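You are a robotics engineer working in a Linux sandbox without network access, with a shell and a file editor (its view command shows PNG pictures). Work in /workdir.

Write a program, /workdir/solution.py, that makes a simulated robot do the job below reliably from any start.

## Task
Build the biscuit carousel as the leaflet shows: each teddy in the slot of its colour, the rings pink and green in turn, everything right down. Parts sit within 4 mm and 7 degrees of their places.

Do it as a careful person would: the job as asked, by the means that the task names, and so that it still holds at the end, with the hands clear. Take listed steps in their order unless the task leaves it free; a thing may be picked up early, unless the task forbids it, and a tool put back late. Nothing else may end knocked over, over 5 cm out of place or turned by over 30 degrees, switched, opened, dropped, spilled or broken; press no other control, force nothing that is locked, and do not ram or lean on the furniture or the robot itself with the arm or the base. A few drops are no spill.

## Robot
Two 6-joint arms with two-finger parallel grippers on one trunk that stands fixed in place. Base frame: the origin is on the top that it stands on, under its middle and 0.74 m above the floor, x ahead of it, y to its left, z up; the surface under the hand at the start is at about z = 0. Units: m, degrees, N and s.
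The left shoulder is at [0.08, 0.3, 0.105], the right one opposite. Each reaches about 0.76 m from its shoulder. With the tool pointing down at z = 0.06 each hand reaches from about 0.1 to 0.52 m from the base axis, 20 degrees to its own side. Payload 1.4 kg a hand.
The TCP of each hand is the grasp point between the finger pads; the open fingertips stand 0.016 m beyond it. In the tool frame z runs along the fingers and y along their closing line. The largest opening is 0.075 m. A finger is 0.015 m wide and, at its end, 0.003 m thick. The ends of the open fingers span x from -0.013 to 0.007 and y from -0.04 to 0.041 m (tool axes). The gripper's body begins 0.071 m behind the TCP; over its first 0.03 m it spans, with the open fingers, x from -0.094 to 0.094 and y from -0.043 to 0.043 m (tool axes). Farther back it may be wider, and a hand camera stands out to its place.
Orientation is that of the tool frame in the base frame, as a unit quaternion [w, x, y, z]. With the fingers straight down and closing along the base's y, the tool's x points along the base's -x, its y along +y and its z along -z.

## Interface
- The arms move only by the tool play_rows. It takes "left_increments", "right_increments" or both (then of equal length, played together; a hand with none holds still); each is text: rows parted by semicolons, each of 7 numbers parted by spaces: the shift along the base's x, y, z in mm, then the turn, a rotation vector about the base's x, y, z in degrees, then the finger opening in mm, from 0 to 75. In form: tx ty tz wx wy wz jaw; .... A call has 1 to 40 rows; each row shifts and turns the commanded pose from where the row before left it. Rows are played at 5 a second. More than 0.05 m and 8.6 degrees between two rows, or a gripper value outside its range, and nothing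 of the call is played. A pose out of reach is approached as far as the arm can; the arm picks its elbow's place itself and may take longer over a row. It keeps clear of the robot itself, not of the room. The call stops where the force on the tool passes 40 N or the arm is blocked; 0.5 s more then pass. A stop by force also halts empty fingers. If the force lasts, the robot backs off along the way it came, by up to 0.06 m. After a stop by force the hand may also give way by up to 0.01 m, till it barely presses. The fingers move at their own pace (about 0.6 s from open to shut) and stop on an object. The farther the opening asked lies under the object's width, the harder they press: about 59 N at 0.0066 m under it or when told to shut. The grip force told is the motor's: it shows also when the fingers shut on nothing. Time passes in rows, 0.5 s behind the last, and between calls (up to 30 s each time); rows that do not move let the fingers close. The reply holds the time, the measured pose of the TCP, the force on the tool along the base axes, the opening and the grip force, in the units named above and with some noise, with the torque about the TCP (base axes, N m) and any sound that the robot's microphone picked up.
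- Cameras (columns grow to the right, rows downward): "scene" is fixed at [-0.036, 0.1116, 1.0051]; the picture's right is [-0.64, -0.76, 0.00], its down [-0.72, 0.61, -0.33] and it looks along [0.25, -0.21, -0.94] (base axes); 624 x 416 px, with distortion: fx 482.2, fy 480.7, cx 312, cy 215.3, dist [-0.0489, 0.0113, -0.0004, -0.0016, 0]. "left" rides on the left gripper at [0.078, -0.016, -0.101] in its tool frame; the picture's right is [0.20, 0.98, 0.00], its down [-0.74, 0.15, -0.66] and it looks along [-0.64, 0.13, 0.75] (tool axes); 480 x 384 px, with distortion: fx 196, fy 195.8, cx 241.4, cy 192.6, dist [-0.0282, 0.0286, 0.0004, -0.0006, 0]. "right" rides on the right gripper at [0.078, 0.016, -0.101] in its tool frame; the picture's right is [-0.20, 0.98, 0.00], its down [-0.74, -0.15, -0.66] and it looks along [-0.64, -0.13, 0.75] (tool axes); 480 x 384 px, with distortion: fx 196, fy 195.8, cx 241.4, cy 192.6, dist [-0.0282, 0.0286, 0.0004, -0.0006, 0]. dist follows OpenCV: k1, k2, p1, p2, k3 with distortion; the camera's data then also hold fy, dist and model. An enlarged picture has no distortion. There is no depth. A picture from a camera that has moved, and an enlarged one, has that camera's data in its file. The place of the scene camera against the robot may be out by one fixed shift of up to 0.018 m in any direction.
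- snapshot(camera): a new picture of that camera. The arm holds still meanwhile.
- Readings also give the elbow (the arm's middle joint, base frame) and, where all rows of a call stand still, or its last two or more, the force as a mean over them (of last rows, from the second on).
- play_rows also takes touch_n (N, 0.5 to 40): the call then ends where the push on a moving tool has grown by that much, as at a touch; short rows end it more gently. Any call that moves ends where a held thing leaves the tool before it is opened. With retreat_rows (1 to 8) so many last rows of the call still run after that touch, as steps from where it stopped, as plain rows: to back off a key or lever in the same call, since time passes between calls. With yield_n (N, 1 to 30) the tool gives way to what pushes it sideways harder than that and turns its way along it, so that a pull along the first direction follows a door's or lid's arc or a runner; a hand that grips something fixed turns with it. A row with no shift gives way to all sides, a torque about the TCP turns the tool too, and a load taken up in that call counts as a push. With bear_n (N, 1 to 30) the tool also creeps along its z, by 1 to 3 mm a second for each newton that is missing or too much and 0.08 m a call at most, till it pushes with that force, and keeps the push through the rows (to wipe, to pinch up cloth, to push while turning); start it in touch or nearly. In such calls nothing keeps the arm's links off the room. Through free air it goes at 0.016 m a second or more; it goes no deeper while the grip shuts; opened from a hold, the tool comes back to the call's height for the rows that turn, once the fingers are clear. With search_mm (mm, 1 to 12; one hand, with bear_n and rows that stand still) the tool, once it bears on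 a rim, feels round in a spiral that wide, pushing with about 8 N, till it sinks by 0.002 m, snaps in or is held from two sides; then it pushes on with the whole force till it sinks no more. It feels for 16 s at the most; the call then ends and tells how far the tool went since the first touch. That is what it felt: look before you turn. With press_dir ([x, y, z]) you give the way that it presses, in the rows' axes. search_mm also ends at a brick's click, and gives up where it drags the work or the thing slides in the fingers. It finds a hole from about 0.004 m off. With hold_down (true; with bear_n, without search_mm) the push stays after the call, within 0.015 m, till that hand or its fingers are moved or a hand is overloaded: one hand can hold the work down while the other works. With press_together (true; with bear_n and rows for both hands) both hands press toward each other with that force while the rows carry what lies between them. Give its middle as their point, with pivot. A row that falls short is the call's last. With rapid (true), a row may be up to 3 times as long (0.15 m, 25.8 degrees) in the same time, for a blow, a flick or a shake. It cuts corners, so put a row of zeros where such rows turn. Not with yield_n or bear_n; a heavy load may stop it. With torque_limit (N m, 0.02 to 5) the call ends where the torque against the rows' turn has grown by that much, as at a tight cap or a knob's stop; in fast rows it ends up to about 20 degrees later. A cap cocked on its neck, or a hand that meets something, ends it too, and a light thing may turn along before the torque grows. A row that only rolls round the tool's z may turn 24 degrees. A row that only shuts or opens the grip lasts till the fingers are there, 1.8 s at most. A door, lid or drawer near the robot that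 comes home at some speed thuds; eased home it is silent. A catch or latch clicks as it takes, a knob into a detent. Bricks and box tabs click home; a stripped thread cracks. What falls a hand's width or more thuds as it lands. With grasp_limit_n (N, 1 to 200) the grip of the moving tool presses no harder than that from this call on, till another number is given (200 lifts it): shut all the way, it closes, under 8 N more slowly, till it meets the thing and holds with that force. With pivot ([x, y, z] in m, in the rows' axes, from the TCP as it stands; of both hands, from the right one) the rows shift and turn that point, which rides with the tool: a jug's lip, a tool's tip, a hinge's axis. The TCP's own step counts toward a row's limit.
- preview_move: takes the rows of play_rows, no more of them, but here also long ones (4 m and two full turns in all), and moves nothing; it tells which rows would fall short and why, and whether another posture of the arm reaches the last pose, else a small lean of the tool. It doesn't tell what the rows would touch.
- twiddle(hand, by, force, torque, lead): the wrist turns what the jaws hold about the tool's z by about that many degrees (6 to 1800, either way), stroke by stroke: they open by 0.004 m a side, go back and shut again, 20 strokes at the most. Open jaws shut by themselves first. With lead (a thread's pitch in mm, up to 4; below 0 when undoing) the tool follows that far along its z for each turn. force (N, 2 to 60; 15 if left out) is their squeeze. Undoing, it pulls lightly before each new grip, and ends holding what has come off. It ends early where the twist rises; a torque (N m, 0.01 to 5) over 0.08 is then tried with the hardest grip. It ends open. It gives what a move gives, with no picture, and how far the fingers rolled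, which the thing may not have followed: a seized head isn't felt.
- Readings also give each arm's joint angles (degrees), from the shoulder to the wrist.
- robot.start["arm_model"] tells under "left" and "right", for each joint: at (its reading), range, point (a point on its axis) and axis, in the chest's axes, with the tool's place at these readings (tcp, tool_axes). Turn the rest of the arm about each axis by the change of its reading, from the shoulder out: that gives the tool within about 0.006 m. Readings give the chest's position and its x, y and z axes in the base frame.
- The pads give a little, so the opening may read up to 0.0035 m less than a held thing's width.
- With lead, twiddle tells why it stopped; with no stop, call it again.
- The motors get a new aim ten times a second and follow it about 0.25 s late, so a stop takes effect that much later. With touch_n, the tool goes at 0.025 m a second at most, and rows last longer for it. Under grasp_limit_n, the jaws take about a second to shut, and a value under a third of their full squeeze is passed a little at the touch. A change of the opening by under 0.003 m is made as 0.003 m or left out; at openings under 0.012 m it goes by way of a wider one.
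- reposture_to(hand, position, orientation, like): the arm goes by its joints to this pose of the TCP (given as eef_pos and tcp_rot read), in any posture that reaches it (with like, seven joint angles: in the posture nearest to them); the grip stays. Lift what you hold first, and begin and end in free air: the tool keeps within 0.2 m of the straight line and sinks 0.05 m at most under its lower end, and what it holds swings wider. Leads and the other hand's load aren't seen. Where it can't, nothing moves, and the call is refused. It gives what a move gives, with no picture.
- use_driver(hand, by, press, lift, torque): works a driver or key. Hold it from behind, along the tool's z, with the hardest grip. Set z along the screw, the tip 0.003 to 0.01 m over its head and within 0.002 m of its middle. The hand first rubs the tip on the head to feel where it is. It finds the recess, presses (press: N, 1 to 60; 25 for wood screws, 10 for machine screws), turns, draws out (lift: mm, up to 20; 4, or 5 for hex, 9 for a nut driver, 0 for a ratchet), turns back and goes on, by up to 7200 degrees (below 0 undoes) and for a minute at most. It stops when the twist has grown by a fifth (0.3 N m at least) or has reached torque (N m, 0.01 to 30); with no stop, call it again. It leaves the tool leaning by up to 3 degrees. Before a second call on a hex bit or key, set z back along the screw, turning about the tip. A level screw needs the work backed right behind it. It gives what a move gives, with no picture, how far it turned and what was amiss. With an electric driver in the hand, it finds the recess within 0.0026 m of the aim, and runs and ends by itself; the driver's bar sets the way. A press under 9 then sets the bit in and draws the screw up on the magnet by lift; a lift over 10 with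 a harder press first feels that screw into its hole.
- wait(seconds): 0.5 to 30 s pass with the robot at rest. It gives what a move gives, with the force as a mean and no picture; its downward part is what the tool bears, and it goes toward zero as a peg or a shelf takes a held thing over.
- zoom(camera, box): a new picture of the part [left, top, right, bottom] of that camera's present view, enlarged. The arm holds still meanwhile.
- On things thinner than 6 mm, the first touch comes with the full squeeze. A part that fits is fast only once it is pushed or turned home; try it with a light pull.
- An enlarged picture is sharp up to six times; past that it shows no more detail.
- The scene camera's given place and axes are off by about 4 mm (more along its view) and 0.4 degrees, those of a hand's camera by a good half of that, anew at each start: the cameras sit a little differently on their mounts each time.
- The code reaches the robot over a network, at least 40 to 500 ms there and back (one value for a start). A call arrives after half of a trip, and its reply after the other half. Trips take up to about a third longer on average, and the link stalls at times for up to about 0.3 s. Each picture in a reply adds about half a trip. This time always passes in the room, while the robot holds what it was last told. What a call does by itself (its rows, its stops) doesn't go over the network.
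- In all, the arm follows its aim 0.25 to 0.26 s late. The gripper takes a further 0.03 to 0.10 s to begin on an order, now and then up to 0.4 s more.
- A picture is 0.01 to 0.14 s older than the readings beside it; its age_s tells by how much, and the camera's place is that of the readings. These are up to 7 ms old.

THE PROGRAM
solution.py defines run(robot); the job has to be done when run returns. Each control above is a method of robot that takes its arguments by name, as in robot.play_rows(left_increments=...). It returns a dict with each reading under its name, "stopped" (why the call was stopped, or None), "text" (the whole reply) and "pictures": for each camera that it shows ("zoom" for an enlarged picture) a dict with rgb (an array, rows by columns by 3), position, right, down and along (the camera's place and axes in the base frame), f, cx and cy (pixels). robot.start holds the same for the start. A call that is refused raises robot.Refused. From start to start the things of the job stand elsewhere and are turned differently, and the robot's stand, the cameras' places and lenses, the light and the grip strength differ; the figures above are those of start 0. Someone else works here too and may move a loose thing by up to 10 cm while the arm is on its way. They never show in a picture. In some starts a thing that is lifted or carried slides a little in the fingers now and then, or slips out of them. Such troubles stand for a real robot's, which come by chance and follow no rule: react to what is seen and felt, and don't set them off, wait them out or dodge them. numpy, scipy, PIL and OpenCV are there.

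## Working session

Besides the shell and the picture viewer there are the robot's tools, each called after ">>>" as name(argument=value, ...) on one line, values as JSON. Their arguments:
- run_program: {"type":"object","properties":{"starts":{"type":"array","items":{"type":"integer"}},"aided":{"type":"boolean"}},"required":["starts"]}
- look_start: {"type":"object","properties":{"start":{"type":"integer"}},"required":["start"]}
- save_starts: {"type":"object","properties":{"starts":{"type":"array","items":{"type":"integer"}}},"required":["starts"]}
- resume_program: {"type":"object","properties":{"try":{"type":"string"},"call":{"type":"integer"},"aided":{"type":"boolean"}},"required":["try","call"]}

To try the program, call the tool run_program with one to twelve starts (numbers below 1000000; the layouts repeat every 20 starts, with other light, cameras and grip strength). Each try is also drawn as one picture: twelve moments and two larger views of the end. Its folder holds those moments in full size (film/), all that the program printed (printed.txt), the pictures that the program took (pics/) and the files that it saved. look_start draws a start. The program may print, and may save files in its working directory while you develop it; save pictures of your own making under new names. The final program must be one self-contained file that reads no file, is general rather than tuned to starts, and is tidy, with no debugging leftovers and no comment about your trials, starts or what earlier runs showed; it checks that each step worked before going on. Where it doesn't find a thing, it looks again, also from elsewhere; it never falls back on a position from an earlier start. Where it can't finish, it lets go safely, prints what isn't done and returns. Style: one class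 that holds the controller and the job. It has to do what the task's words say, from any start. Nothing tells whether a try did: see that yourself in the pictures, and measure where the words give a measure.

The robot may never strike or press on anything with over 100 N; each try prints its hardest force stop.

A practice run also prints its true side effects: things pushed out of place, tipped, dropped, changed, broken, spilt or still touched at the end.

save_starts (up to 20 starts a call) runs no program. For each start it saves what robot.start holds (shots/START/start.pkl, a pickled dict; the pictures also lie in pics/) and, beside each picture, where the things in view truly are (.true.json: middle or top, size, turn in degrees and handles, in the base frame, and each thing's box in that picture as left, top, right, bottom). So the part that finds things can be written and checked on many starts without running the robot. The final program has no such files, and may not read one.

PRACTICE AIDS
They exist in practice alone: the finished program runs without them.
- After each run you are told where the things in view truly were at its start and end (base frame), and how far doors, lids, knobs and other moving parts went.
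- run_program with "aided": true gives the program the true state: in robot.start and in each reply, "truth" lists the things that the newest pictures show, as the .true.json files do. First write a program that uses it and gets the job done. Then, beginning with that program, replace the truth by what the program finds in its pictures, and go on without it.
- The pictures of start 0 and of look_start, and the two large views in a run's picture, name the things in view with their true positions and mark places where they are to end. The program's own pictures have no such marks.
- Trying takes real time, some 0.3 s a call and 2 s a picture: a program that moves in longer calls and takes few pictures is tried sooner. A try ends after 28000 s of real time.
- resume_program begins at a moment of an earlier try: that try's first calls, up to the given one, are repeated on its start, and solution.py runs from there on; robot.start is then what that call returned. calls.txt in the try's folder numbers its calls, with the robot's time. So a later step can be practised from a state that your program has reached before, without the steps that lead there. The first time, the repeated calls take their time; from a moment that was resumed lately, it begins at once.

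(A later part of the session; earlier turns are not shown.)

```bash
cd /workdir; tail -n 22 runs/044_start50/dev.txt | cut -c1-200; grep -n "MENU\|DROP\|Trying\|Stopping\|Error\|FAILED\|Not in\|SOUND\| plans" runs/044_start*/dev.txt | cut -c15-170 | sed 's/dev.txt://' | head -c 14000
```

```text
  File "/workdir/carousel.py", line 1633, in place
    if self.insert(plan, self.random.normal(0, min(attempt, 1.5), 2)):
       ~~~~~~~~~~~^^^^^^^^^^^^^^^^^^^^^^^^^^^^^^^^^^^^^^^^^^^^^^^^^^^
  File "/workdir/carousel.py", line 1615, in insert
    goal = self.aim(plan)
  File "/workdir/harness.py", line 90, in aim
    g=super().aim(p); s.say('   above',(apply(p.arm.tool,p.arm.load_pose[:3,3])-apply(g,p.arm.load_pose[:3,3])).round(1)); return g
  File "/workdir/carousel.py", line 1595, in aim
    frame, share = self.sight(plan.seat, part, arm)
                   ~~~~~~~~~~^^^^^^^^^^^^^^^^^^^^^^
  File "/workdir/harness.py", line 84, in sight
    s.say(' sight v%d'%(len(s.views)-2),part.kind,*['%.2f/%d %.2f/%d;'%(q.share(things[0]),q.expected[things[0]],q.share(things[1]),q.expected[things[1]]) for q in s.fits],'part',show(inverse(F)@part.
                                                                        ~~~~~~~^^^^^^^^^^^
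  File "/workdir/carousel.py", line 603, in share
    return self.agreed[thing] / max(self.expected[thing], 20)
           ~~~~~~~~~~~^^^^^^^
KeyError: Thing(kind='meringue', colour='pale', pose=array([[  0.25,  -0.97,  -0.02, 426.05],
       [  0.97,   0.25,  -0.  , -97.89],
       [  0.01,  -0.02,   1.  , 139.6 ],
       [  0.  ,   0.  ,   0.  ,   1.  ]]), shape=<carousel.Shape object at 0x7f639174d950>, astray=False)

[641 t1186] real 1943 s
40/1:[0 t0] MENU 8 {'teddy': 2, 'roof': 0}
40/187:[345 t682] DROP teddy share 0.89 [313. -13. 168.] base [ 342. -109.    0.]
40/188:   SOUND heard: thud
40/189:Trying again: forced drop.
40/192:[354 t701]   plans yellow teddy []
40/193:[354 t701]   plans yellow teddy [('right', 19)]
40/211:[382 t757]   plans yellow teddy [('right', 14), ('left', 15)]
40/343:[581 t1112] DROP roof share 0.39 [ 342. -346.  173.] base [ 342. -109.    0.]
40/344:   SOUND heard: thud
40/345:Trying again: forced drop.
40/376:Trying again: the right arm stopped: stopped in row 16 (right hand): the held thing left the tool; the commanded pose is now the measured one
40/387:Trying again: the pale meringue is not where it was.
40/413:KeyError: Thing(kind='meringue', colour='pale', pose=array([[   1.  ,   -0.02,   -0.  ,  386.7 ],
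41/1:[0 t0] MENU 9 {'pole': 1, 'meringue': 3}
41/99:Trying again: the green ring is not in the fingers.
41/269:[491 t870] DROP pole share 0.37 [442.  63. 156.] base [ 367. -105.    0.]
41/270:Trying again: forced drop.
41/273:[500 t888]   plans red pole [('left', 9), ('right', 10)]
41/335:Trying again: the red pole does not go in.
41/337:[578 t999]   plans red pole [('left', 6)]
41/390:Trying again: the red pole does not go in.
41/392:[639 t1066]   plans red pole [('left', 7)]
41/411:[661 t1098]   plans red pole [('left', 7), ('right', 13)]
41/433:[689 t1137]   plans red pole []
41/434:[689 t1137]   plans red pole []
41/435:[689 t1137]   plans red pole []
41/436:[689 t1137]   plans red pole []
41/437:[689 t1137]   plans red pole []
41/438:Trying again: no arm can bring a red pole to its seat.
41/444:[702 t1190]   plans red pole []
41/445:[702 t1190]   plans red pole []
41/446:[702 t1190]   plans red pole []
41/447:[702 t1190]   plans red pole []
41/448:[702 t1190]   plans red pole []
41/449:Trying again: no arm can bring a red pole to its seat.
41/455:[716 t1248]   plans red pole []
41/456:[716 t1248]   plans red pole []
41/457:[716 t1248]   plans red pole []
41/458:[716 t1248]   plans red pole []
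41/459:[716 t1248]   plans red pole []
41/460:Trying again: no arm can bring a red pole to its seat.
41/464:[727 t1289]   plans red pole []
41/465:[727 t1289]   plans red pole []
41/466:[727 t1289]   plans red pole []
41/467:[727 t1289]   plans red pole []
41/468:[727 t1289]   plans red pole []
41/469:Trying again: no arm can bring a red pole to its seat.
41/472:[734 t1315]   plans red pole []
41/473:[734 t1315]   plans red pole []
41/474:[734 t1315]   plans red pole []
41/475:[734 t1315]   plans red pole []
41/476:[734 t1315]   plans red pole []
41/477:Trying again: no arm can bring a red pole to its seat.
41/480:[741 t1340]   plans red pole []
41/481:[741 t1340]   plans red pole []
41/482:[741 t1340]   plans red pole []
41/483:[741 t1340]   plans red pole []
41/484:[741 t1340]   plans red pole []
41/485:Trying again: no arm can bring a red pole to its seat.
41/489:[751 t1379]   plans red pole []
41/490:[751 t1379]   plans red pole []
41/491:[751 t1379]   plans red pole []
41/492:[751 t1379]   plans red pole []
41/493:[751 t1379]   plans red pole []
41/494:Trying again: no arm can bring a red pole to its seat.
41/500:[764 t1439]   plans red pole []
41/501:[764 t1439]   plans red pole []
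41/502:[764 t1439]   plans red pole []
41/503:[764 t1439]   plans red pole []
41/504:[764 t1439]   plans red pole []
41/505:Trying again: no arm can bring a red pole to its seat.
41/507:[768 t1460] FAILED red pole the red pole could not be placed
41/557:KeyError: Thing(kind='meringue', colour='pale', pose=array([[ -0.68,  -0.73,   0.01, 410.36],
42/1:[0 t0] MENU 7 {'pole': 3, 'heart': 0}
42/41:Trying again: the green ring is not where it was.
42/297:[494 t900] DROP pole share 0.82 [ 309. -300.  186.] base [ 352. -261.    0.]
42/298:Trying again: forced drop.
42/302:[505 t926]   plans red pole [('right', 10), ('left', 19)]
42/369:KeyError: Thing(kind='meringue', colour='pale', pose=array([[   0.04,   -1.  ,   -0.01,  399.03],
44/1:[0 t0] MENU 10 {'teddy': 3, 'heart': 0}
44/190:[331 t578] DROP teddy share 0.31 [396. 160. 111.] base [364. -54.   0.]
44/191:Trying again: forced drop.
44/194:[340 t597]   plans pink teddy []
44/195:[340 t597]   plans pink teddy []
44/196:[340 t597]   plans pink teddy []
44/197:[340 t597]   plans pink teddy []
44/198:[340 t597]   plans pink teddy []
44/199:Trying again: no arm can bring a pink teddy to its seat.
44/202:[347 t615]   plans pink teddy []
44/203:[347 t615]   plans pink teddy []
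44/204:[347 t615]   plans pink teddy []
44/205:[347 t615]   plans pink teddy []
44/206:[347 t615]   plans pink teddy []
44/207:Trying again: no arm can bring a pink teddy to its seat.
44/210:[354 t633]   plans pink teddy []
44/211:[354 t633]   plans pink teddy []
44/212:[354 t633]   plans pink teddy []
44/213:[354 t633]   plans pink teddy []
44/214:[354 t633]   plans pink teddy []
44/215:Trying again: no arm can bring a pink teddy to its seat.
44/218:[361 t652]   plans pink teddy []
44/219:[361 t652]   plans pink teddy []
44/220:[361 t652]   plans pink teddy []
44/221:[361 t652]   plans pink teddy []
44/222:[361 t652]   plans pink teddy []
44/223:Trying again: no arm can bring a pink teddy to its seat.
44/226:[368 t669]   plans pink teddy []
44/227:[368 t669]   plans pink teddy []
44/228:[368 t669]   plans pink teddy []
44/229:[368 t669]   plans pink teddy []
44/230:[368 t669]   plans pink teddy []
44/231:Trying again: no arm can bring a pink teddy to its seat.
44/234:[375 t688]   plans pink teddy []
44/235:[375 t688]   plans pink teddy []
44/236:[375 t688]   plans pink teddy []
44/237:[375 t688]   plans pink teddy []
44/238:[375 t688]   plans pink teddy []
44/239:Trying again: no arm can bring a pink teddy to its seat.
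44/242:[382 t706]   plans pink teddy []
44/243:[382 t706]   plans pink teddy []
44/244:[382 t706]   plans pink teddy []
44/245:[382 t706]   plans pink teddy []
44/246:[382 t706]   plans pink teddy []
44/247:Trying again: no arm can bring a pink teddy to its seat.
44/249:[386 t720] FAILED pink teddy the pink teddy could not be placed
44/385:KeyError: Thing(kind='meringue', colour='pale', pose=array([[  0.49,  -0.87,  -0.  , 408.13],
45/1:[0 t0] MENU 2 {'teddy': 3, 'roof': 0}
45/186:[321 t645] DROP teddy share 0.37 [337. 106. 135.] base [352.   7.   0.]
45/187:Trying again: forced drop.
45/190:[330 t668]   plans pink teddy [('left', 50)]
45/191:[330 t668]   plans pink teddy [('left', 50)]
45/192:[330 t668]   plans pink teddy []
45/193:[330 t668]   plans pink teddy [('left', 50)]
45/194:[330 t668]   plans pink teddy []
45/198:Trying again: the left arm did not get where it was sent.
45/200:[344 t720]   plans pink teddy [('left', 50)]
45/201:[344 t720]   plans pink teddy [('left', 50)]
45/202:[344 t720]   plans pink teddy []
45/203:[344 t720]   plans pink teddy [('left', 50)]
45/204:[344 t720]   plans pink teddy []
45/209:Trying again: the left arm did not get where it was sent.
45/211:[362 t768]   plans pink teddy [('left', 55)]
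45/212:[362 t768]   plans pink teddy [('left', 51)]
45/213:[362 t768]   plans pink teddy []
45/214:[362 t768]   plans pink teddy [('left', 51)]
45/215:[362 t768]   plans pink teddy []
45/221:Trying again: the pink teddy is not in the fingers.
45/224:[386 t826]   plans pink teddy [('left', 39)]
45/225:[386 t826]   plans pink teddy [('left', 41)]
45/226:[386 t826]   plans pink teddy []
45/227:[386 t826]   plans pink teddy [('left', 41)]
45/228:[386 t826]   plans pink teddy []
45/233:Trying again: the left arm did not get where it was sent.
45/235:[403 t881]   plans pink teddy []
45/236:[403 t881]   plans pink teddy [('left', 47)]
45/237:[403 t881]   plans pink teddy []
45/248:[424 t925]   plans pink teddy [('left', 25)]
45/249:[424 t925]   plans pink teddy []
45/250:[424 t925]   plans pink teddy [('left', 48)]
45/365:[589 t1242] DROP roof share 0.76 [ 373. -101.  174.] base [352.   7.   0.]
45/366:   SOUND heard: thud
45/367:Trying again: forced drop.
45/418:KeyError: Thing(kind='meringue', colour='pale', pose=array([[  0.86,   0.51,  -0.01, 399.1 ],
47/1:[0 t0] MENU 11 {'pole': 0, 'roof': 0}
47/229:[411 t953] DROP pole share 0.52 [382. -84. 165.] base [ 307. -137.    0.]
47/230:   SOUND heard: thud
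47/231:Trying again: forced drop.
47/234:[420 t973]   plans red pole [('right', 8), ('left', 9)]
47/259:[457 t1058]   plans red pole [('left', 7), ('right', 10)]
47/281:[488 t1114]   plans red pole [('left', 8), ('right', 9)]
47/308:[524 t1178]   plans red pole []
47/309:[524 t1178]   plans red pole []
47/310:[524 t1178]   plans red pole []
47/311:[524 t1178]   plans red pole []
47/312:[524 t1178]   plans red pole []
47/313:Trying again: no arm can bring a red pole to its seat.
47/316:[531 t1204]   plans red pole []
47/317:[531 t1204]   plans red pole []
47/318:[531 t1204]   plans red pole []
47/319:[531 t1204]   plans red pole []
47/320:[531 t1204]   plans red pole []
47/321:Trying again: no arm can bring a red pole to its seat.
47/324:[538 t1230]   plans red pole []
47/325:[538 t1230]   plans red pole []
47/326:[538 t1230]   plans red pole []
47/327:[538 t1230]   plans red pole []
47/328:[538 t1230]   plans red pole []
47/329:Trying again: no arm can bring a red pole to its seat.
47/332:[545 t1257]   plans red pole []
47/333:[545 t1257]   plans red pole []
47/334:[545 t1257]   plans red pole []
47/335:[545 t1257]   plans red pole []
47/336:[545 t1257]   plans red pole []
47/337:Trying again: no arm can bring a red pole to its seat.
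47/340:[552 t1284]   plans red pole []
47/341:[552 t1284]   plans red pole []
47/342:[552 t1284]   plans red pole []
47/343:[552 t1284]   plans red pole []
47/344:[552 t1284]   plans red pole []
47/345:Trying again: no arm can bring a red pole to its seat.
47/348:[559 t1311]   plans red pole []
47/349:[559 t1311]   plans red pole []
47/350:[559 t1311]   plans red pole []
47/351:[559 t1311]   plans red pole []
47/352:[559 t1311]   plans red pole []
47/353:Trying again: no arm can bring a red pole to its seat.
47/357:[568 t1348]   plans red pole []
47/358:[568 t1348]   plans red pole []
47/359:[568 t1348]   plans red pole []
47/360:[568 t1348]   plans red pole []
47/361:[568 t1348]   plans red pole []
47/362:Trying again: no arm can bring a red pole to its seat.
47/365:[575 t1374]   plans red pole []
47/366:[575 t1374]   plans red pole []
47/367:[575 t1374]   plans red pole []
47/368:[575 t1374]   plans red pole []
47/369:[575 t1374]   plans red pole []
47/370:Trying again: no arm can bring a red pole to its seat.
47/372:[579 t1393] FAILED red pole the red pole could not be placed
47/379:[593 t1427] DROP roof share 0.60 [ 328. -276.  168.] base [ 307. -137.    0.]
47/380:   SOUND heard: thud
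47/381:Trying again: forced drop.
47/386:[606 t1464]   plans pink roof [('right', 6), ('left', 16)]
47/437:KeyError: Thing(kind='meringue', colour='pale', pose=array([[   0.72,   -0.7 ,   -0.01,  351.79],
48/1:[0 t0] MENU 3 {'pole': 3, 'meringue': 0}
48/280:[455 t745] DROP pole share 0.33 [401. 278. 127.] base [348.  42.   0.]
48/281:Trying again: forced drop.
48/284:[464 t760]   plans red pole []
48/285:[464 t760]   plans red pole []
48/286:[464 t760]   plans red pole []
48/287:[464 t760]   plans red pole []
48/288:[464 t760]   plans red pole []
48/289:Trying again: no arm can bring a red pole to its seat.
48/292:[471 t782]   plans red pole []
48/293:[471 t782]   plans red pole []
48/294:[471 t782]   plans red pole []
48/295:[471 t782]   plans red pole []
48/296:[471 t782]   plans red pole []
48/297:Trying again: no arm can bring a red pole to its seat.
48/300:[478 t808]   plans red pole []
48/301:[478 t808]   plans red pole []
48/302:[478 t808]   plans red pole []
48/303:[478 t808]   plans red pole []
48/304:[478 t808]   plans red pole []
48/305:Trying again: no arm can bring a red pole to its seat.
48/308:[486 t831]   plans red pole [('left', 47)]
48/309:[486 t831]   plans red pole [('left', 93)]
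48/310:[486 t831]   plans red pole []
48/311:[486 t831]   plans red pole [('left', 93)]
48/312:[486 t831]   plans red pole []
48/316:Trying again: the left arm cannot reach where it should go.
48/318:[497 t883]   plans red pole []
48/319:[497 t883]   plans red pole []
48/320:[497 t883]   plans red pole []
48/321:[497 t883]   plans red pole []
48/322:[497 t883]   plans red pole []
48/323:Trying again: no arm can bring a red pole to its seat.
48/326:[504 t897]   plans red pole [('left', 57)]
48/327:[504 t897]   plans red pole []
48/328:[504 t897]   plans red pole []
48/329:[504 t897]   plans red pole []
48/330:[504 t897]   plans red pole []
48/333:Trying again: the left arm cannot reach where it should go.
48/335:[513 t945]   plans red pole [('left', 64)]
48/336:[513 t945]   plans red pole [('left', 69)]
48/337:[513 t945]   plans red pole []
48/338:[513 t945]   plans red pole [('left', 69)]
48/339:[513 t945]   plans red pole []
48/393:[611 t1096] DROP meringue share 0.75 [356.  25. 189.] base [348.  42.   0.]
48/394:Trying again: forced drop.
48/423:KeyError: Thing(kind='meringue', colour='pale', pose=array([[  0.96,  -0.27,   0.01, 390.32],
49/1:[0 t0] MENU 4 {'teddy': 2, 'heart': 0}
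49/160:[309 t576]   plans green teddy [('right', 13)]
49/168:Trying again: the green teddy lies otherwise in the fingers than planned.
49/170:[333 t633]   plans green teddy [('right', 9)]
49/193:[367 t691] DROP teddy share 0.53 [297.  59.  97.] base [ 284. -158.    0.]
49/194:Trying again: forced drop.
49/197:[376 t709]   plans yellow teddy []
49/198:[376 t709]   plans yellow teddy []
49/199:[376 t709]   plans yellow teddy [('left', 48)]
49/200:[376 t709]   plans yellow teddy [('right', 48)]
49/209:[396 t755]   plans yellow teddy []
49/210:[396 t755]   plans yellow teddy []
49/211:[396 t755]   plans yellow teddy [('right', 43)]
49/212:[396 t755]   plans yellow teddy []
49/221:[413 t790]   plans yellow teddy []
49/222:Trying again: no arm can bring a yellow teddy to its seat.
49/225:[421 t804]   plans yellow teddy []
49/226:[421 t804]   plans yellow teddy []
49/227:[421 t804]   plans yellow teddy [('left', 47)]
49/228:[421 t8
```

```bash
cd /workdir; sed -i "s/for q in s.fits\],'part'/for q in s.fits if things[0] in q.agreed],'part'/" harness.py; grep -c "in q.agreed" harness.py; grep -n "MENU\|DROP\|Trying\|Stopping\|FAILED\|Not in\| plans.*(" runs/044_start{49,5?}/dev.txt | cut -c15-150 | sed 's/dev.txt://' | uniq -f3 | head -c 6000; echo; sed -n 370,392p runs/044_start40/dev.txt | cut -c1-220
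```

```text
1
49/1:[0 t0] MENU 4 {'teddy': 2, 'heart': 0}
49/160:[309 t576]   plans green teddy [('right', 13)]
49/168:Trying again: the green teddy lies otherwise in the fingers than planned.
49/170:[333 t633]   plans green teddy [('right', 9)]
49/193:[367 t691] DROP teddy share 0.53 [297.  59.  97.] base [ 284. -158.    0.]
49/194:Trying again: forced drop.
49/199:[376 t709]   plans yellow teddy [('left', 48)]
49/200:[376 t709]   plans yellow teddy [('right', 48)]
49/211:[396 t755]   plans yellow teddy [('right', 43)]
49/222:Trying again: no arm can bring a yellow teddy to its seat.
49/227:[421 t804]   plans yellow teddy [('left', 47)]
49/228:[421 t804]   plans yellow teddy [('right', 47)]
49/240:[443 t853]   plans yellow teddy [('right', 43)]
49/251:Trying again: no arm can bring a yellow teddy to its seat.
49/256:[471 t904]   plans yellow teddy [('left', 48)]
49/257:[471 t904]   plans yellow teddy [('right', 47)]
49/271:[493 t952]   plans yellow teddy [('right', 44)]
49/283:Trying again: no arm can bring a yellow teddy to its seat.
49/289:[519 t1003]   plans yellow teddy [('right', 45)]
49/305:Trying again: no arm can bring a yellow teddy to its seat.
49/310:[548 t1068]   plans yellow teddy [('right', 38)]
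49/326:[572 t1115]   plans yellow teddy [('right', 43)]
49/339:Trying again: no arm can bring a yellow teddy to its seat.
49/344:[600 t1170]   plans yellow teddy [('right', 35)]
49/357:[618 t1209]   plans yellow teddy [('right', 41)]
49/367:Trying again: no arm can bring a yellow teddy to its seat.
49/372:[643 t1259]   plans yellow teddy [('right', 37)]
49/385:[661 t1298]   plans yellow teddy [('right', 43)]
49/395:Trying again: no arm can bring a yellow teddy to its seat.
49/397:[686 t1346] FAILED yellow teddy the yellow teddy could not be placed
49/485:Trying again: the red pole does not go in.
50/1:[0 t0] MENU 0 {'teddy': 3, 'meringue': 2}
50/223:[418 t828] DROP teddy share 0.35 [378. 102.  92.] base [381. -56.   0.]
50/224:Trying again: forced drop.
50/227:[427 t850]   plans pink teddy [('left', 31)]
51/1:[0 t0] MENU 1 {'pole': 1, 'heart': 0}
51/231:[396 t764] DROP pole share 0.86 [ 369. -148.  126.] base [ 329. -104.    0.]
51/232:Trying again: forced drop.
52/1:[0 t0] MENU 6 {'teddy': 1, 'meringue': 2}
52/156:[305 t683] DROP teddy share 0.41 [351. 145. 133.] base [ 317. -113.    0.]
52/157:Trying again: forced drop.
52/162:[318 t715]   plans yellow teddy [('left', 26)]
52/163:[318 t715]   plans yellow teddy [('left', 27)]
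52/166:[318 t715]   plans yellow teddy [('left', 43)]
52/167:[318 t715]   plans yellow teddy [('left', 27)]
52/170:[318 t715]   plans yellow teddy [('left', 43)]
54/1:[0 t0] MENU 5 {'pole': 2, 'roof': 0}
54/253:[448 t900] DROP pole share 0.76 [289. -58. 193.] base [351. -50.   0.]
54/255:Trying again: forced drop.
54/293:[516 t1120]   plans red pole [('left', 9), ('right', 30)]
54/296:Trying again: the left arm cannot reach where it should go.
54/300:[524 t1157]   plans red pole [('left', 28)]
54/302:Trying again: the left arm cannot reach where it should go.
54/304:[533 t1188]   plans red pole [('left', 12), ('right', 22)]
54/307:Trying again: the left arm cannot reach where it should go.
54/314:Trying again: no arm can bring a red pole to its seat.
54/317:[550 t1240]   plans red pole [('left', 11), ('right', 17)]
54/320:Trying again: the left arm cannot reach where it should go.
54/327:Trying again: no arm can bring a red pole to its seat.
54/345:[578 t1350] FAILED red pole the red pole could not be placed
54/352:[592 t1384] DROP roof share 0.54 [ 349. -273.  173.] base [351. -50.   0.]
54/354:Trying again: forced drop.

[625 t1194]  locate v230 meringue like 0.98 [ 223.1 -424.3   18.1] moved [-1.2  0.3  1.3  0.   0.1  0. ] TRUE [ 223. -424.   17.] yaw -89.0 tilt 0
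[627 t1198]  locate v231 meringue like 0.96 [ 223.3 -423.5   18.1] moved [ 0.2  0.7 -0.  -0.1  0.  -0. ] TRUE [ 223. -424.   17.] yaw -89.0 tilt 0
[630 t1201]  locate v232 meringue like 0.88 [ 223.3 -423.9   17.8] moved [-0.1 -0.4 -0.2 -0.   0.   0. ] TRUE [ 223. -424.   17.] yaw -89.0 tilt 0
   STOPPED stopped in row 1 (right hand): the held thing left the tool; the commanded pose is now the measured one
[644 t1216]  held width 22.0 force 4.6 steps 13
   STOPPED stopped in row 16 (right hand): the held thing left the tool; the commanded pose is now the measured one
Trying again: the right arm stopped: stopped in row 16 (right hand): the held thing left the tool; the commanded pose is now the measured one.
[646 t1223] RECOVER [('left', 'None', 0.1, 74.9), ('right', 'pale meringue', 4.8, 22.0)]
     g[ -0.5  -0.1 -25.9] miss [-1.3  1.  -2.5] Fz 1.5 sq 5.2
     g[ 1.3 -0.9  2.5] miss [-1.4  0.6 -0.5] Fz -2.4 sq 4.5
     g[ 1.3 -0.5  0.5] miss [ 0.9 -0.6  1. ] Fz -1.5 sq 4.6
     g[-0.7  0.5 -1. ] miss [-0.7  0.3 -0.1] Fz -1.3 sq 4.8
     T[ 0.7 -0.3 -8.9] miss [-0.5  0.5 -0.7] Fz 1.8 sq 5.2
     T[ 0.5 -0.5 -5.3] miss [-0.3  1.4 -0.9] Fz 1.3 sq 4.8
     T[ 0.3 -1.3 -3.6] miss [-1.2  0.2 -1.1] Fz 1.2 sq 4.8
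[659 t1249] PLAN pale meringue right cost 16 tilt 12 width 22 short 0 posts 3
[662 t1261]  locate v233 meringue like 0.39 [ 221.9 -424.    17.2] moved [0. 0. 0. 0. 0. 0.] TRUE [ 222. -374.   17.] yaw -89.0 tilt 0
Trying again: the pale meringue is not where it was.
[662 t1261] RECOVER [('left', 'None', 0.0, 74.9), ('right', 'None', 0.1, 36.1)]
[670 t1275] stock v234 meringue 0.94 0.98 [ 288. -404.] e1;
[670 t1275] PLAN pale meringue right cost 15 tilt 24 width 22 short 0 posts 3
[674 t1294]  locate v236 meringue like 0.97 [ 289.9 -404.4   16.7] moved [ 2.1  0.  -0.7  0.1 -0.1  0. ] TRUE [ 289. -405.   17.] yaw -95.0 tilt 0
[676 t1297]  locate v237 meringue like 0.98 [ 289.2 -405.5   16.6] moved [-0.6 -1.1 -0.1 -0.  -0.1  0. ] TRUE [ 289. -405.   17.] yaw -95.0 tilt 0
```

```bash
cd /workdir; sed -n 269,432p runs/044_start41/dev.txt | grep -v "^     [gT]" | cut -c1-210 | head -c 9000
```

```text
[491 t870] DROP pole share 0.37 [442.  63. 156.] base [ 367. -105.    0.]
Trying again: forced drop.
[493 t872] RECOVER [('left', 'None', 0.1, 75.0), ('right', 'red pole', 37.6, 0.0)]
[500 t888] stock v182 pole 0.74 0.79 [410.  -8.] e4;
[500 t888]   plans red pole [('left', 9), ('right', 10)]
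[500 t888] PLAN red pole left cost 9 tilt 45 width 9 short 0 posts 3
[505 t917]  locate v184 pole like 0.81 [469.6 158.1  65. ] moved [ 5.8 -2.6 -1.9 -0.1 -0.4  5.8] TRUE [465. 155.  67.] yaw -90.0 tilt 0
[507 t920]  locate v185 pole like 0.82 [466.8 154.4  66.5] moved [  0.3   4.4   1.5   0.2   0.5 169.1] TRUE [465. 155.  67.] yaw -90.0 tilt 0
[510 t923]  locate v186 pole like 0.80 [467.6 154.7  66. ] moved [ 0.3  0.6 -0.5 -0.1  0.1 -0.6] TRUE [465. 155.  67.] yaw -90.0 tilt 0
[512 t927]  held width 7.9 force 21.3 steps 1
[516 t934]  sight v187 pole 0.69/247 0.91/90; part [ 2.2 -0.4 -0.1 16.4  0.2 17.3] base [-1.2  1.1 -2.3  0.2  0.4 -0.3] TRUE [ 407. -146.  103.] yaw -115.0 tilt 0
[516 t934]    above [ 1.8  1.2 35.5]
[519 t936]  sight v189 pole 0.68/234 0.91/91; part [ 0.5  0.1 -0.9 -0.2 -0.7  0. ] base [-0.7  0.6 -3.8  0.   0.2 -0.6] TRUE [ 407. -146.   97.] yaw -115.0 tilt 1
[519 t936]    above [ 1.1  1.5 29.4]
[528 t946]  sight v191 pole 0.64/185 0.92/98; part [ 0.2 -0.4 -0.6 -0.   0.2 -0.4] base [-1.5  0.1 -2.8 -0.   0.3 -0.5] TRUE [ 408. -147.   83.] yaw -116.0 tilt 1
[528 t946]    above [ 1.9  0.1 14.7]
[531 t948]  sight v193 pole 0.68/258 0.89/89; part [ 0.7 -0.7 -1.2 -0.1 -0.2 -0.3] base [-2.1  0.9 -2.8  0.   0.4 -0.5] TRUE [ 405. -148.  100.] yaw -116.0 tilt 1
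[531 t948]    above [-0.6 -2.  32.6]
[534 t950]  sight v195 pole 0.68/250 0.87/94; part [ 0.5 -0.2 -1.5 -0.4  0.  -0.2] base [-1.4  1.7 -2.7  0.3  0.3 -0.6] TRUE [ 405. -148.   98.] yaw -117.0 tilt 1
[534 t950]    above [-1.3 -1.  30.5]
[543 t959]  sight v197 pole 0.69/189 0.92/98; part [-0.2 -0.3 -0.9 -3.8 -0.4 -3.6] base [-1.9  0.5 -2.3  0.2  0.5 -0.4] TRUE [ 407. -147.   84.] yaw -117.0 tilt 1
[543 t959]    above [ 1.4 -0.6 16.7]
[546 t961]  sight v199 pole 0.71/248 0.91/95; 0.67/254 0.93/94; part [ 0.5 -0.5 -0.5  3.5  0.1  2.9] base [-1.   0.4 -3.3 -0.   0.2 -0.5] TRUE [ 404. -149.  101.] yaw -117.0 tilt 2
[546 t961]    above [-2.1 -2.5 33.2]
[549 t963]  sight v201 pole 0.65/239 0.87/87; part [ 1.9  0.4 -2.1  2.8 -0.   3.3] base [-2.7  3.3 -2.8  0.4  0.4 -0.3] TRUE [ 408. -147.   97.] yaw -117.0 tilt 1
[549 t963]    above [ 2.1 -0.  28.8]
[560 t975]  sight v203 pole 0.72/126 0.85/105; part [ -3.4   5.5   3.1 -13.7  -1.  -15.7] base [-2.6  0.7 -3.2 -0.2  0.  -0.1] TRUE [ 408. -146.   73.] yaw -116.0 tilt 1
[560 t975]    above [ 8.7 -0.4  3.9]
[563 t977]  sight v205 pole 0.67/239 0.87/90; part [ 1.  -4.2 -1.8  4.8  2.1  4.2] base [-0.2 -0.4 -4.   0.1  0.6 -0.7] TRUE [ 407. -146.  100.] yaw -117.0 tilt 1
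[563 t977]    above [-0.9  0.9 33.6]
[566 t979]  sight v207 pole 0.70/225 0.89/96; part [ 2.6 -0.9 -3.   6.4 -1.   7.4] base [-0.5  0.9 -2.7  0.3  0.2 -0.3] TRUE [ 404. -148.   95.] yaw -117.0 tilt 1
[566 t979]    above [-1.9 -1.7 27.6]
[573 t985]  sight v209 pole 0.68/189 0.89/99; 0.70/176 0.91/97; part [ 1.1 -0.2 -0.4  2.6 -1.1  3.5] base [-1.3 -0.1 -3.2  0.1  0.2 -0.1] TRUE [ 405. -149.   85.] yaw -117.0 tilt 2
[573 t985]    above [ 1.8 -2.9 17. ]
Trying again: the red pole does not go in.
[574 t987] RECOVER [('left', 'red pole', 20.7, 7.9), ('right', 'None', 0.1, 74.5)]
[578 t999]   plans red pole [('left', 6)]
[578 t999] PLAN red pole left cost 6 tilt 44 width 9 short 0 posts 3
[582 t1009]  sight v211 pole 0.72/257 0.86/93; part [-0.4 -0.7 -2.1 -6.2  0.7 -6.9] base [-1.3  0.4 -3.9  0.2  0.2 -0.4] TRUE [ 405. -148.  105.] yaw -135.0 tilt 2
[582 t1009]    above [-3.1 -0.7 38.5]
[585 t1011]  sight v213 pole 0.69/229 0.85/94; part [ 0.1 -0.7 -0.5  0.4  0.1 -0.2] base [-1.5 -0.5 -3.   0.1  0.4 -0.3] TRUE [ 407. -147.   95.] yaw -136.0 tilt 1
[585 t1011]    above [-0.7  1.2 28.6]
[592 t1018]  sight v215 pole 0.72/181 0.85/93; part [ 0.1 -0.7 -0.5 -3.1 -0.  -3.4] base [-2.3 -0.7 -3.6  0.1  0.5 -0.4] TRUE [ 407. -147.   83.] yaw -136.0 tilt 2
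[592 t1018]    above [ 1.3 -0.8 16.9]
[595 t1020]  sight v217 pole 0.72/233 0.86/92; part [ 0.7 -0.7 -1.1  3.2 -0.   3.3] base [-2.  -0.3 -3.2  0.1  0.5 -0.5] TRUE [ 405. -147.   99.] yaw -136.0 tilt 2
[595 t1020]    above [-1.1 -0.2 32.7]
[598 t1022]  sight v219 pole 0.68/232 0.84/87; part [ 1.3 -0.2 -1.   3.5 -0.5  3.5] base [-4.4  0.  -3.   0.1  0.4 -0.5] TRUE [ 406. -148.   97.] yaw -136.0 tilt 1
[598 t1022]    above [ 2.9 -1.6 29. ]
[605 t1028]  sight v221 pole 0.71/189 0.89/96; part [ 0.3 -0.7 -0.6 -0.6 -0.4  0.7] base [-2.  -0.6 -3.1  0.2  0.5 -0.4] TRUE [ 406. -147.   83.] yaw -136.0 tilt 1
[605 t1028]    above [ 2.7 -0.8 15.8]
[608 t1030]  sight v223 pole 0.69/251 0.88/91; part [ 0.8 -1.2 -1.7  0.4  0.5 -0.2] base [-1.2  0.4 -3.8  0.1  0.1 -0.5] TRUE [ 402. -148.  100.] yaw -136.0 tilt 1
[608 t1030]    above [-4.3 -1.2 33.1]
[611 t1033]  sight v225 pole 0.71/239 0.84/89; part [ 0.9 -0.4 -1.1  0.5 -0.2 -0.1] base [-4.1  0.9 -3.3  0.2  0.5 -0.5] TRUE [ 407. -147.   97.] yaw -136.0 tilt 1
[611 t1033]    above [ 2.9 -0.5 29.5]
[619 t1040]  sight v227 pole 0.69/201 0.86/95; part [-0.1 -1.  -0.7 -0.7 -0.9  0.8] base [-2.  -0.1 -3.2  0.2  0.3 -0.4] TRUE [ 405. -147.   84.] yaw -136.0 tilt 2
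[619 t1040]    above [ 1.6 -1.1 16.9]
[622 t1042]  sight v229 pole 0.70/248 0.84/96; part [ 0.6 -1.1 -1.5  0.4  0.3 -0.4] base [-1.5 -0.4 -3.3 -0.   0.3 -0. ] TRUE [ 402. -147.   99.] yaw -136.0 tilt 1
[622 t1042]    above [-3.9 -0.2 31.2]
[625 t1044]  sight v231 pole 0.73/243 0.87/93; part [-0.2  0.1 -0.7 -3.   0.2 -3.7] base [-2.2 -0.1 -3.8 -0.   0.2 -0.4] TRUE [ 408. -148.   99.] yaw -136.0 tilt 1
[625 t1044]    above [ 1.5 -1.4 31.7]
[634 t1053]  sight v233 pole 0.69/182 0.83/100; part [ 1.  -0.4 -1.   2.7  2.4  4.2] base [-2.4 -0.5 -4.1  0.3  0.3 -0.1] TRUE [ 408. -150.   83.] yaw -138.0 tilt 2
[634 t1053]    above [ 4.1 -1.9 15.9]
Trying again: the red pole does not go in.
[635 t1055] RECOVER [('left', 'red pole', 21.1, 7.9), ('right', 'None', 0.1, 74.5)]
[639 t1066]   plans red pole [('left', 7)]
[639 t1066] PLAN red pole left cost 7 tilt 47 width 9 short 0 posts 3
[645 t1083]  sight v235 pole 0.78/342 0.76/95; part [ 1.1 -0.3 -0.7  8.2  1.2  5.5] base [-0.4  0.7 -2.1 -0.1  0.3 -0.3] TRUE [ 407. -149.  102.] yaw -96.0 tilt 2
[645 t1083]    above [-0.8 -1.5 33.7]
[648 t1085]  sight v237 pole 0.78/320 0.66/93; part [ 0.5  0.  -0.6  3.4 -0.5  2.6] base [-0.6  0.  -1.7 -0.4  0.1 -0.5] TRUE [ 405. -149.   97.] yaw -97.0 tilt 1
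[648 t1085]    above [ 0.1 -1.  27. ]
[657 t1094]  sight v239 pole 0.77/261 0.68/105; part [ 0.5  0.3 -0.9 -0.3 -0.5  0. ] base [-1.4  0.6 -3.1  0.2  0.2 -0.2] TRUE [ 407. -146.   72.] yaw -96.0 tilt 1
[657 t1094]    above [2.3 0.1 3.1]
[661 t1098]  sight v241 pole 0.75/333 0.78/102; part [ 0.6  2.5 -2.6  0.4 -0.8 26.1] base [ 0.7  1.8 -3.2  0.   0.  -0. ] TRUE [ 408. -148.   67.] yaw -96.0 tilt 0
[661 t1098]  INSPECT [1.  0.9]
[661 t1098] checkpoint
[661 t1098]   plans red pole [('left', 7), ('right', 13)]
[661 t1098] PLAN red pole left cost 7 tilt 35 width 9 short 0 posts 3
[663 t1108]  locate v243 pole like 0.80 [465.3 250.9  67. ] moved [-13.2  -0.3  -0.3  -2.8  -0.7 136.8] TRUE [465. 251.  67.] yaw -90.0 tilt 0
[665 t1111]  locate v244 pole like 0.83 [466.7 252.3  67. ] moved [ 0.6 -2.7 -0.  -0.6 -0.6  2.3] TRUE [465. 251.  67.] yaw -90.0 tilt 0
[668 t1114]  locate v245 pole like 0.76 [468.4 252.5  66. ] moved [-0.7 -0.9 -1.   0.3 -0.4  3.8] TRUE [465. 251.  67.] yaw -90.0 tilt 0
[670 t1118]  held width 8.1 force 18.5 steps 1
[674 t1124]  sight v246 pole 0.84/296 0.81/166; part [ 2.  -0.7 -1.3 29.8  1.2 43.1] base [ 0.4  0.4 -1.5  0.1  0.1  0.1] TRUE [323. -57. 101.] yaw -135.0 tilt 0
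[674 t1124]    above [-2.4  4.1 34.4]
[677 t1126]  sight v248 pole 0.83/320 0.78/165; part [ 0.7 -0.3 -0.7  2.9 -0.1  3.9] base [-0.8  0.2 -1.9  0.   0.3 -0.1] TRUE [327. -59.  90.] yaw -136.0 tilt 1
[677 t1126]    above [ 1.4  1.8 22.8]
[685 t1133]  sight v250 pole 0.83/265 0.79/193; part [ 0.5 -0.3 -0.4 -0.4  0.5 -0.5] base [-0.8  0.1 -2.3 -0.1  0.1 -0.1] TRUE [326. -60.  67.] yaw -136.0 tilt 1
[685 t1133]    above [0.5 0.3 0.1]
[689 t1137]  sight v252 pole 0.84/345 0.82/183; part [-2.4  1.4 -0.3 -1.4 -2.2 19.7] base [-0.   0.6 -1.8  0.   0.1  0.1] TRUE [324. -59.  67.] yaw -136.0 tilt 3
[689 t1137]  INSPECT [2.9 2.7]
[689 t1137] checkpoint
```

```bash
cd /workdir; sed -n 281,305p runs/044_start41/dev.txt | cut -c1-130; echo ...; sed -n 395,410p runs/044_start41/dev.txt | cut -c1-130; echo; sed -n 428,492p runs/044_start49/dev.txt | cut -c1-200 | grep -v "^     g" | head -c 6000
```

```text
     g[ 0.1 -0.9 -8.5] miss [1.  0.6 0.9] Fz 1.1 sq 21.0
[519 t936]  sight v189 pole 0.68/234 0.91/91; part [ 0.5  0.1 -0.9 -0.2 -0.7  0. ] base [-0.7  0.6 -3.8  0.   0.2 -0.6] TRUE [ 407
[519 t936]    above [ 1.1  1.5 29.4]
     g[-0.8 -1.6 -5.3] miss [-1.3  1.1 -5. ] Fz 0.6 sq 20.4
     g[ 0.2 -0.3  4.9] miss [-0.8  0.2 -3.1] Fz -0.1 sq 21.3
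     g[0.4 0.4 3.1] miss [-0.8 -1.3  3.7] Fz 1.0 sq 21.0
     g[ 1.   0.5 -3.7] miss [-1.2 -0.2 -2.6] Fz -2.1 sq 21.3
     T[ 1.   0.4 -4.4] miss [1.1 1.  1.2] Fz 0.2 sq 20.7
     T[-1.  -0.9 -5.7] miss [ 2.5 -1.1  3.6] Fz 2.5 sq 21.1
     T[-3.6  1.1 -8.1] miss [ 4.7 -1.6  7.4] Fz 1.6 sq 20.8
[528 t946]  sight v191 pole 0.64/185 0.92/98; part [ 0.2 -0.4 -0.6 -0.   0.2 -0.4] base [-1.5  0.1 -2.8 -0.   0.3 -0.5] TRUE [ 408
[528 t946]    above [ 1.9  0.1 14.7]
[531 t948]  sight v193 pole 0.68/258 0.89/89; part [ 0.7 -0.7 -1.2 -0.1 -0.2 -0.3] base [-2.1  0.9 -2.8  0.   0.4 -0.5] TRUE [ 405
[531 t948]    above [-0.6 -2.  32.6]
     g[ 2.   0.4 -5.5] miss [ 0.4 -1.4  2.8] Fz -1.0 sq 20.7
[534 t950]  sight v195 pole 0.68/250 0.87/94; part [ 0.5 -0.2 -1.5 -0.4  0.  -0.2] base [-1.4  1.7 -2.7  0.3  0.3 -0.6] TRUE [ 405
[534 t950]    above [-1.3 -1.  30.5]
     g[ 0.6  1.1 -6.5] miss [ 1.5  1.9 -6.5] Fz 0.0 sq 21.0
     g[-1.8 -1.2  6.5] miss [1.9 1.5 0.6] Fz -0.6 sq 20.5
     g[-1.9 -1.2 -0.6] miss [-1.5 -1.   2.8] Fz 1.1 sq 20.7
     g[ 1.7  0.2 -2.8] miss [ 0.3 -0.7  2.8] Fz -0.1 sq 20.2
     T[ 0.1  0.6 -9.8] miss [ 2.3 -0.5 -1.4] Fz 2.1 sq 20.6
     T[-2.   0.5 -3.1] miss [ 2.4 -1.6  3.1] Fz 1.3 sq 20.7
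     T[-3.7  1.9 -7.5] miss [ 3.5 -3.5  8.3] Fz 0.9 sq 20.5
[543 t959]  sight v197 pole 0.69/189 0.92/98; part [-0.2 -0.3 -0.9 -3.8 -0.4 -3.6] base [-1.9  0.5 -2.3  0.2  0.5 -0.4] TRUE [ 407
...
[645 t1083]    above [-0.8 -1.5 33.7]
     g[-0.8  0.3 -6.7] miss [-0.1 -1.2  0.8] Fz 1.3 sq 21.0
[648 t1085]  sight v237 pole 0.78/320 0.66/93; part [ 0.5  0.  -0.6  3.4 -0.5  2.6] base [-0.6  0.  -1.7 -0.4  0.1 -0.5] TRUE [ 40
[648 t1085]    above [ 0.1 -1.  27. ]
     g[ 0.6  1.2 -2.9] miss [-0.8  0.9 -1.6] Fz -0.1 sq 21.0
     g[ 0.9 -0.2  1.6] miss [ 0.7  0.3 -0.8] Fz 1.0 sq 21.3
     T[-0.5 -0.  -6.2] miss [2.5 1.4 3.1] Fz 0.5 sq 21.0
     T[-3.8 -2.2 -7.6] miss [ 1.6 -0.8  3.2] Fz 0.6 sq 21.1
     T[-0.7  1.8 -7.6] miss [ 2.6 -2.4  6.8] Fz 2.2 sq 21.1
     T[ -1.7   2.8 -11.1] miss [ 4.3 -2.2 -0.9] Fz -0.3 sq 21.7
     T[-1.9  0.2 -4. ] miss [ 3.  -1.2  2.4] Fz -0.1 sq 21.1
[657 t1094]  sight v239 pole 0.77/261 0.68/105; part [ 0.5  0.3 -0.9 -0.3 -0.5  0. ] base [-1.4  0.6 -3.1  0.2  0.2 -0.2] TRUE [ 4
[657 t1094]    above [2.3 0.1 3.1]
[661 t1098]  sight v241 pole 0.75/333 0.78/102; part [ 0.6  2.5 -2.6  0.4 -0.8 26.1] base [ 0.7  1.8 -3.2  0.   0.  -0. ] TRUE [ 4
[661 t1098]  INSPECT [1.  0.9]
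[661 t1098] checkpoint

[741 t1443]    above [-1.5 -4.2 34.9]
[744 t1446]  sight v204 pole 0.77/294 0.82/168; part [-0.2  1.1 -0.7 -5.7  0.1 -8. ] base [-2.5  2.6 -0.8  0.   0.2  0.1] TRUE [ 328. -192.   91.] yaw -82.0 tilt 1
[744 t1446]    above [ 0.5  2.  29.1]
     T[-0.1  0.4 -6.5] miss [2.1 0.5 0.4] Fz 2.2 sq 19.6
     T[-1.6 -0.5 -4.9] miss [2.1 0.6 1.4] Fz 1.3 sq 19.0
     T[-1.  -0.5 -5.9] miss [1.6 0.9 1.3] Fz 1.9 sq 19.6
     T[-1.   0.  -5.8] miss [1.8 0.1 1.5] Fz 2.2 sq 19.1
     T[-1.5  0.1 -6.5] miss [3.8 1.8 6.2] Fz 6.8 sq 19.6
[753 t1455]  sight v206 pole 0.78/229 0.80/199; part [ 1.1  1.3 -0.5  2.   0.8  4.3] base [-3.6  2.5 -1.9  0.   0.1  0.2] TRUE [ 329. -193.   67.] yaw -83.0 tilt 2
[753 t1455]    above [0.6 1.5 5.6]
[756 t1458]  sight v208 pole 0.76/310 0.81/175; part [ 0.3  1.3 -0.7 -0.1 -0.5 -0.7] base [-2.7  2.5 -0.7  0.1 -0.   0. ] TRUE [ 325. -194.   94.] yaw -83.0 tilt 2
[756 t1458]    above [-2.7  0.2 31.8]
[759 t1460]  sight v210 pole 0.76/297 0.79/174; part [-0.1  1.2 -0.4 -3.2  0.2 -4.1] base [-3.   2.6 -0.9  0.   0.1  0.1] TRUE [ 326. -195.   89.] yaw -83.0 tilt 2
[759 t1460]    above [-1.8 -1.4 27.3]
     T[ 0.2 -0.3 -6.8] miss [1.4 1.1 2.3] Fz 1.1 sq 19.2
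     T[-1.9 -1.9 -6.8] miss [2.2 1.3 0.1] Fz 1.6 sq 20.0
     T[-0.4 -0.3 -4.6] miss [2.1 0.5 1. ] Fz 1.0 sq 19.2
     T[-0.9 -0.1 -5.5] miss [2.2 0.6 1.7] Fz 2.3 sq 19.1
     T[-1.5 -0.4 -6.7] miss [3.8 3.  6.3] Fz 5.1 sq 19.3
[770 t1472]  sight v212 pole 0.76/233 0.83/200; part [ 1.1  0.2 -0.8  2.7  1.7  4.4] base [-3.3  1.8 -1.7 -0.   0.  -0.1] TRUE [ 329. -192.   67.] yaw -83.0 tilt 2
[770 t1472]    above [0.9 1.5 5.6]
[773 t1474]  sight v214 pole 0.78/315 0.81/162; part [ 0.8  0.1 -0.5  0.1  0.  -0.2] base [-2.4  1.6 -0.6  0.1 -0.  -0.1] TRUE [ 328. -194.   94.] yaw -84.0 tilt 2
[773 t1474]    above [-0.2 -1.1 32.4]
[776 t1476]  sight v216 pole 0.74/291 0.83/173; part [ 0.3  0.4 -1.1 -2.9 -0.2 -3.9] base [-2.1  2.  -0.6  0.2 -0.1 -0.1] TRUE [ 325. -196.   88.] yaw -84.0 tilt 2
[776 t1476]    above [-2.6 -1.9 26.7]
     T[-0.  -0.4 -7. ] miss [1.8 2.4 2.8] Fz 1.3 sq 19.6
     T[-2.5 -3.2 -7.2] miss [3.2 2.8 4. ] Fz 0.2 sq 19.7
     T[-3.4 -2.3 -8.4] miss [4.6 2.9 1.7] Fz 0.0 sq 19.5
     T[-1.1 -0.5 -6.1] miss [2.  1.7 1.7] Fz 0.4 sq 19.7
     T[-0.5 -0.8 -6.7] miss [3.  1.8 6. ] Fz 5.7 sq 18.9
[785 t1486]  sight v218 pole 0.76/234 0.83/195; part [ 0.7  0.3 -0.7 -0.2 -0.3  0.8] base [-3.4  1.2 -2.1 -0.2  0.1 -0.2] TRUE [ 328. -194.   67.] yaw -84.0 tilt 0
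[785 t1486]    above [1.2 1.4 6. ]
[788 t1489]  sight v220 pole 0.78/320 0.81/167; part [ 1.1  0.4 -0.5  0.3 -0.8  0.2] base [-2.4  1.4 -0.9  0.1  0.  -0.3] TRUE [ 327. -197.   94.] yaw -84.0 tilt 0
[788 t1489]    above [ 0.8 -2.  32.8]
[791 t1491]  sight v222 pole 0.77/316 0.82/168; part [-0.   0.6 -0.5 -2.6  0.1 -3.3] base [-2.3  1.8 -0.9  0.   0.1 -0.3] TRUE [ 329. -196.   89.] yaw -84.0 tilt 2
[791 t1491]    above [ 1.4 -1.9 27.9]
     T[-0.1 -0.1 -8. ] miss [1.4 2.8 0.7] Fz 1.3 sq 19.4
     T[-0.7 -2.2 -5.2] miss [1.2 2.6 0.9] Fz 1.6 sq 19.4
     T[-1.  -1.8 -5.4] miss [1.2 2.8 2.1] Fz 0.9 sq 19.2
     T[-1.7 -3.9 -6.6] miss [2.1 4.4 2.5] Fz 1.8 sq 18.9
     T[-2.3 -4.1 -7.4] miss [3.2 6.  6.8] Fz 4.6 sq 19.6
[800 t1501]  sight v224 pole 0.76/240 0.83/202; part [ 1.   0.4 -1.1 -0.1 -0.5  0.4] base [-3.   0.1 -2.1 -0.2  0.1 -0.4] TRUE [ 327. -195.   67.] yaw -84.0 tilt 1
[800 t1501]    above [0.5 1.2 6.6]
Trying again: the red pole does not go in.
[801 t1504] RECOVER [('left', 'None', 0.1, 75.0), ('right', 'red pole', 19.4, 8.1)]
[805 t1514] PLAN red pole right cost 3 tilt 36 width 9 short 0 posts 3
[809 t1523]  sight v226 pole 0.73/341 0.82/171; part [ 1.2  0.4 -0.6  3.1 -1.1  3.7] base [-2.9  0.1 -0.7  0.2 -0.  -0.9] TRUE [ 328. -194.   93.] yaw -71.0 tilt 1
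[809 t1523]    above [ 1.9  3.2 32. ]
[812 t1525]  sight v228 pole 0.76/326 0.79/174; part [0.3 0.9 0.1 2.6 0.1 4.2] base [-3.2  0.5 -0.5  0.1  0.1 -0.9] TRUE [ 327. -196.   87.] yaw -72.0 tilt 2
[812 t1525]    above [ 0.2 -0.2 25.4]
```

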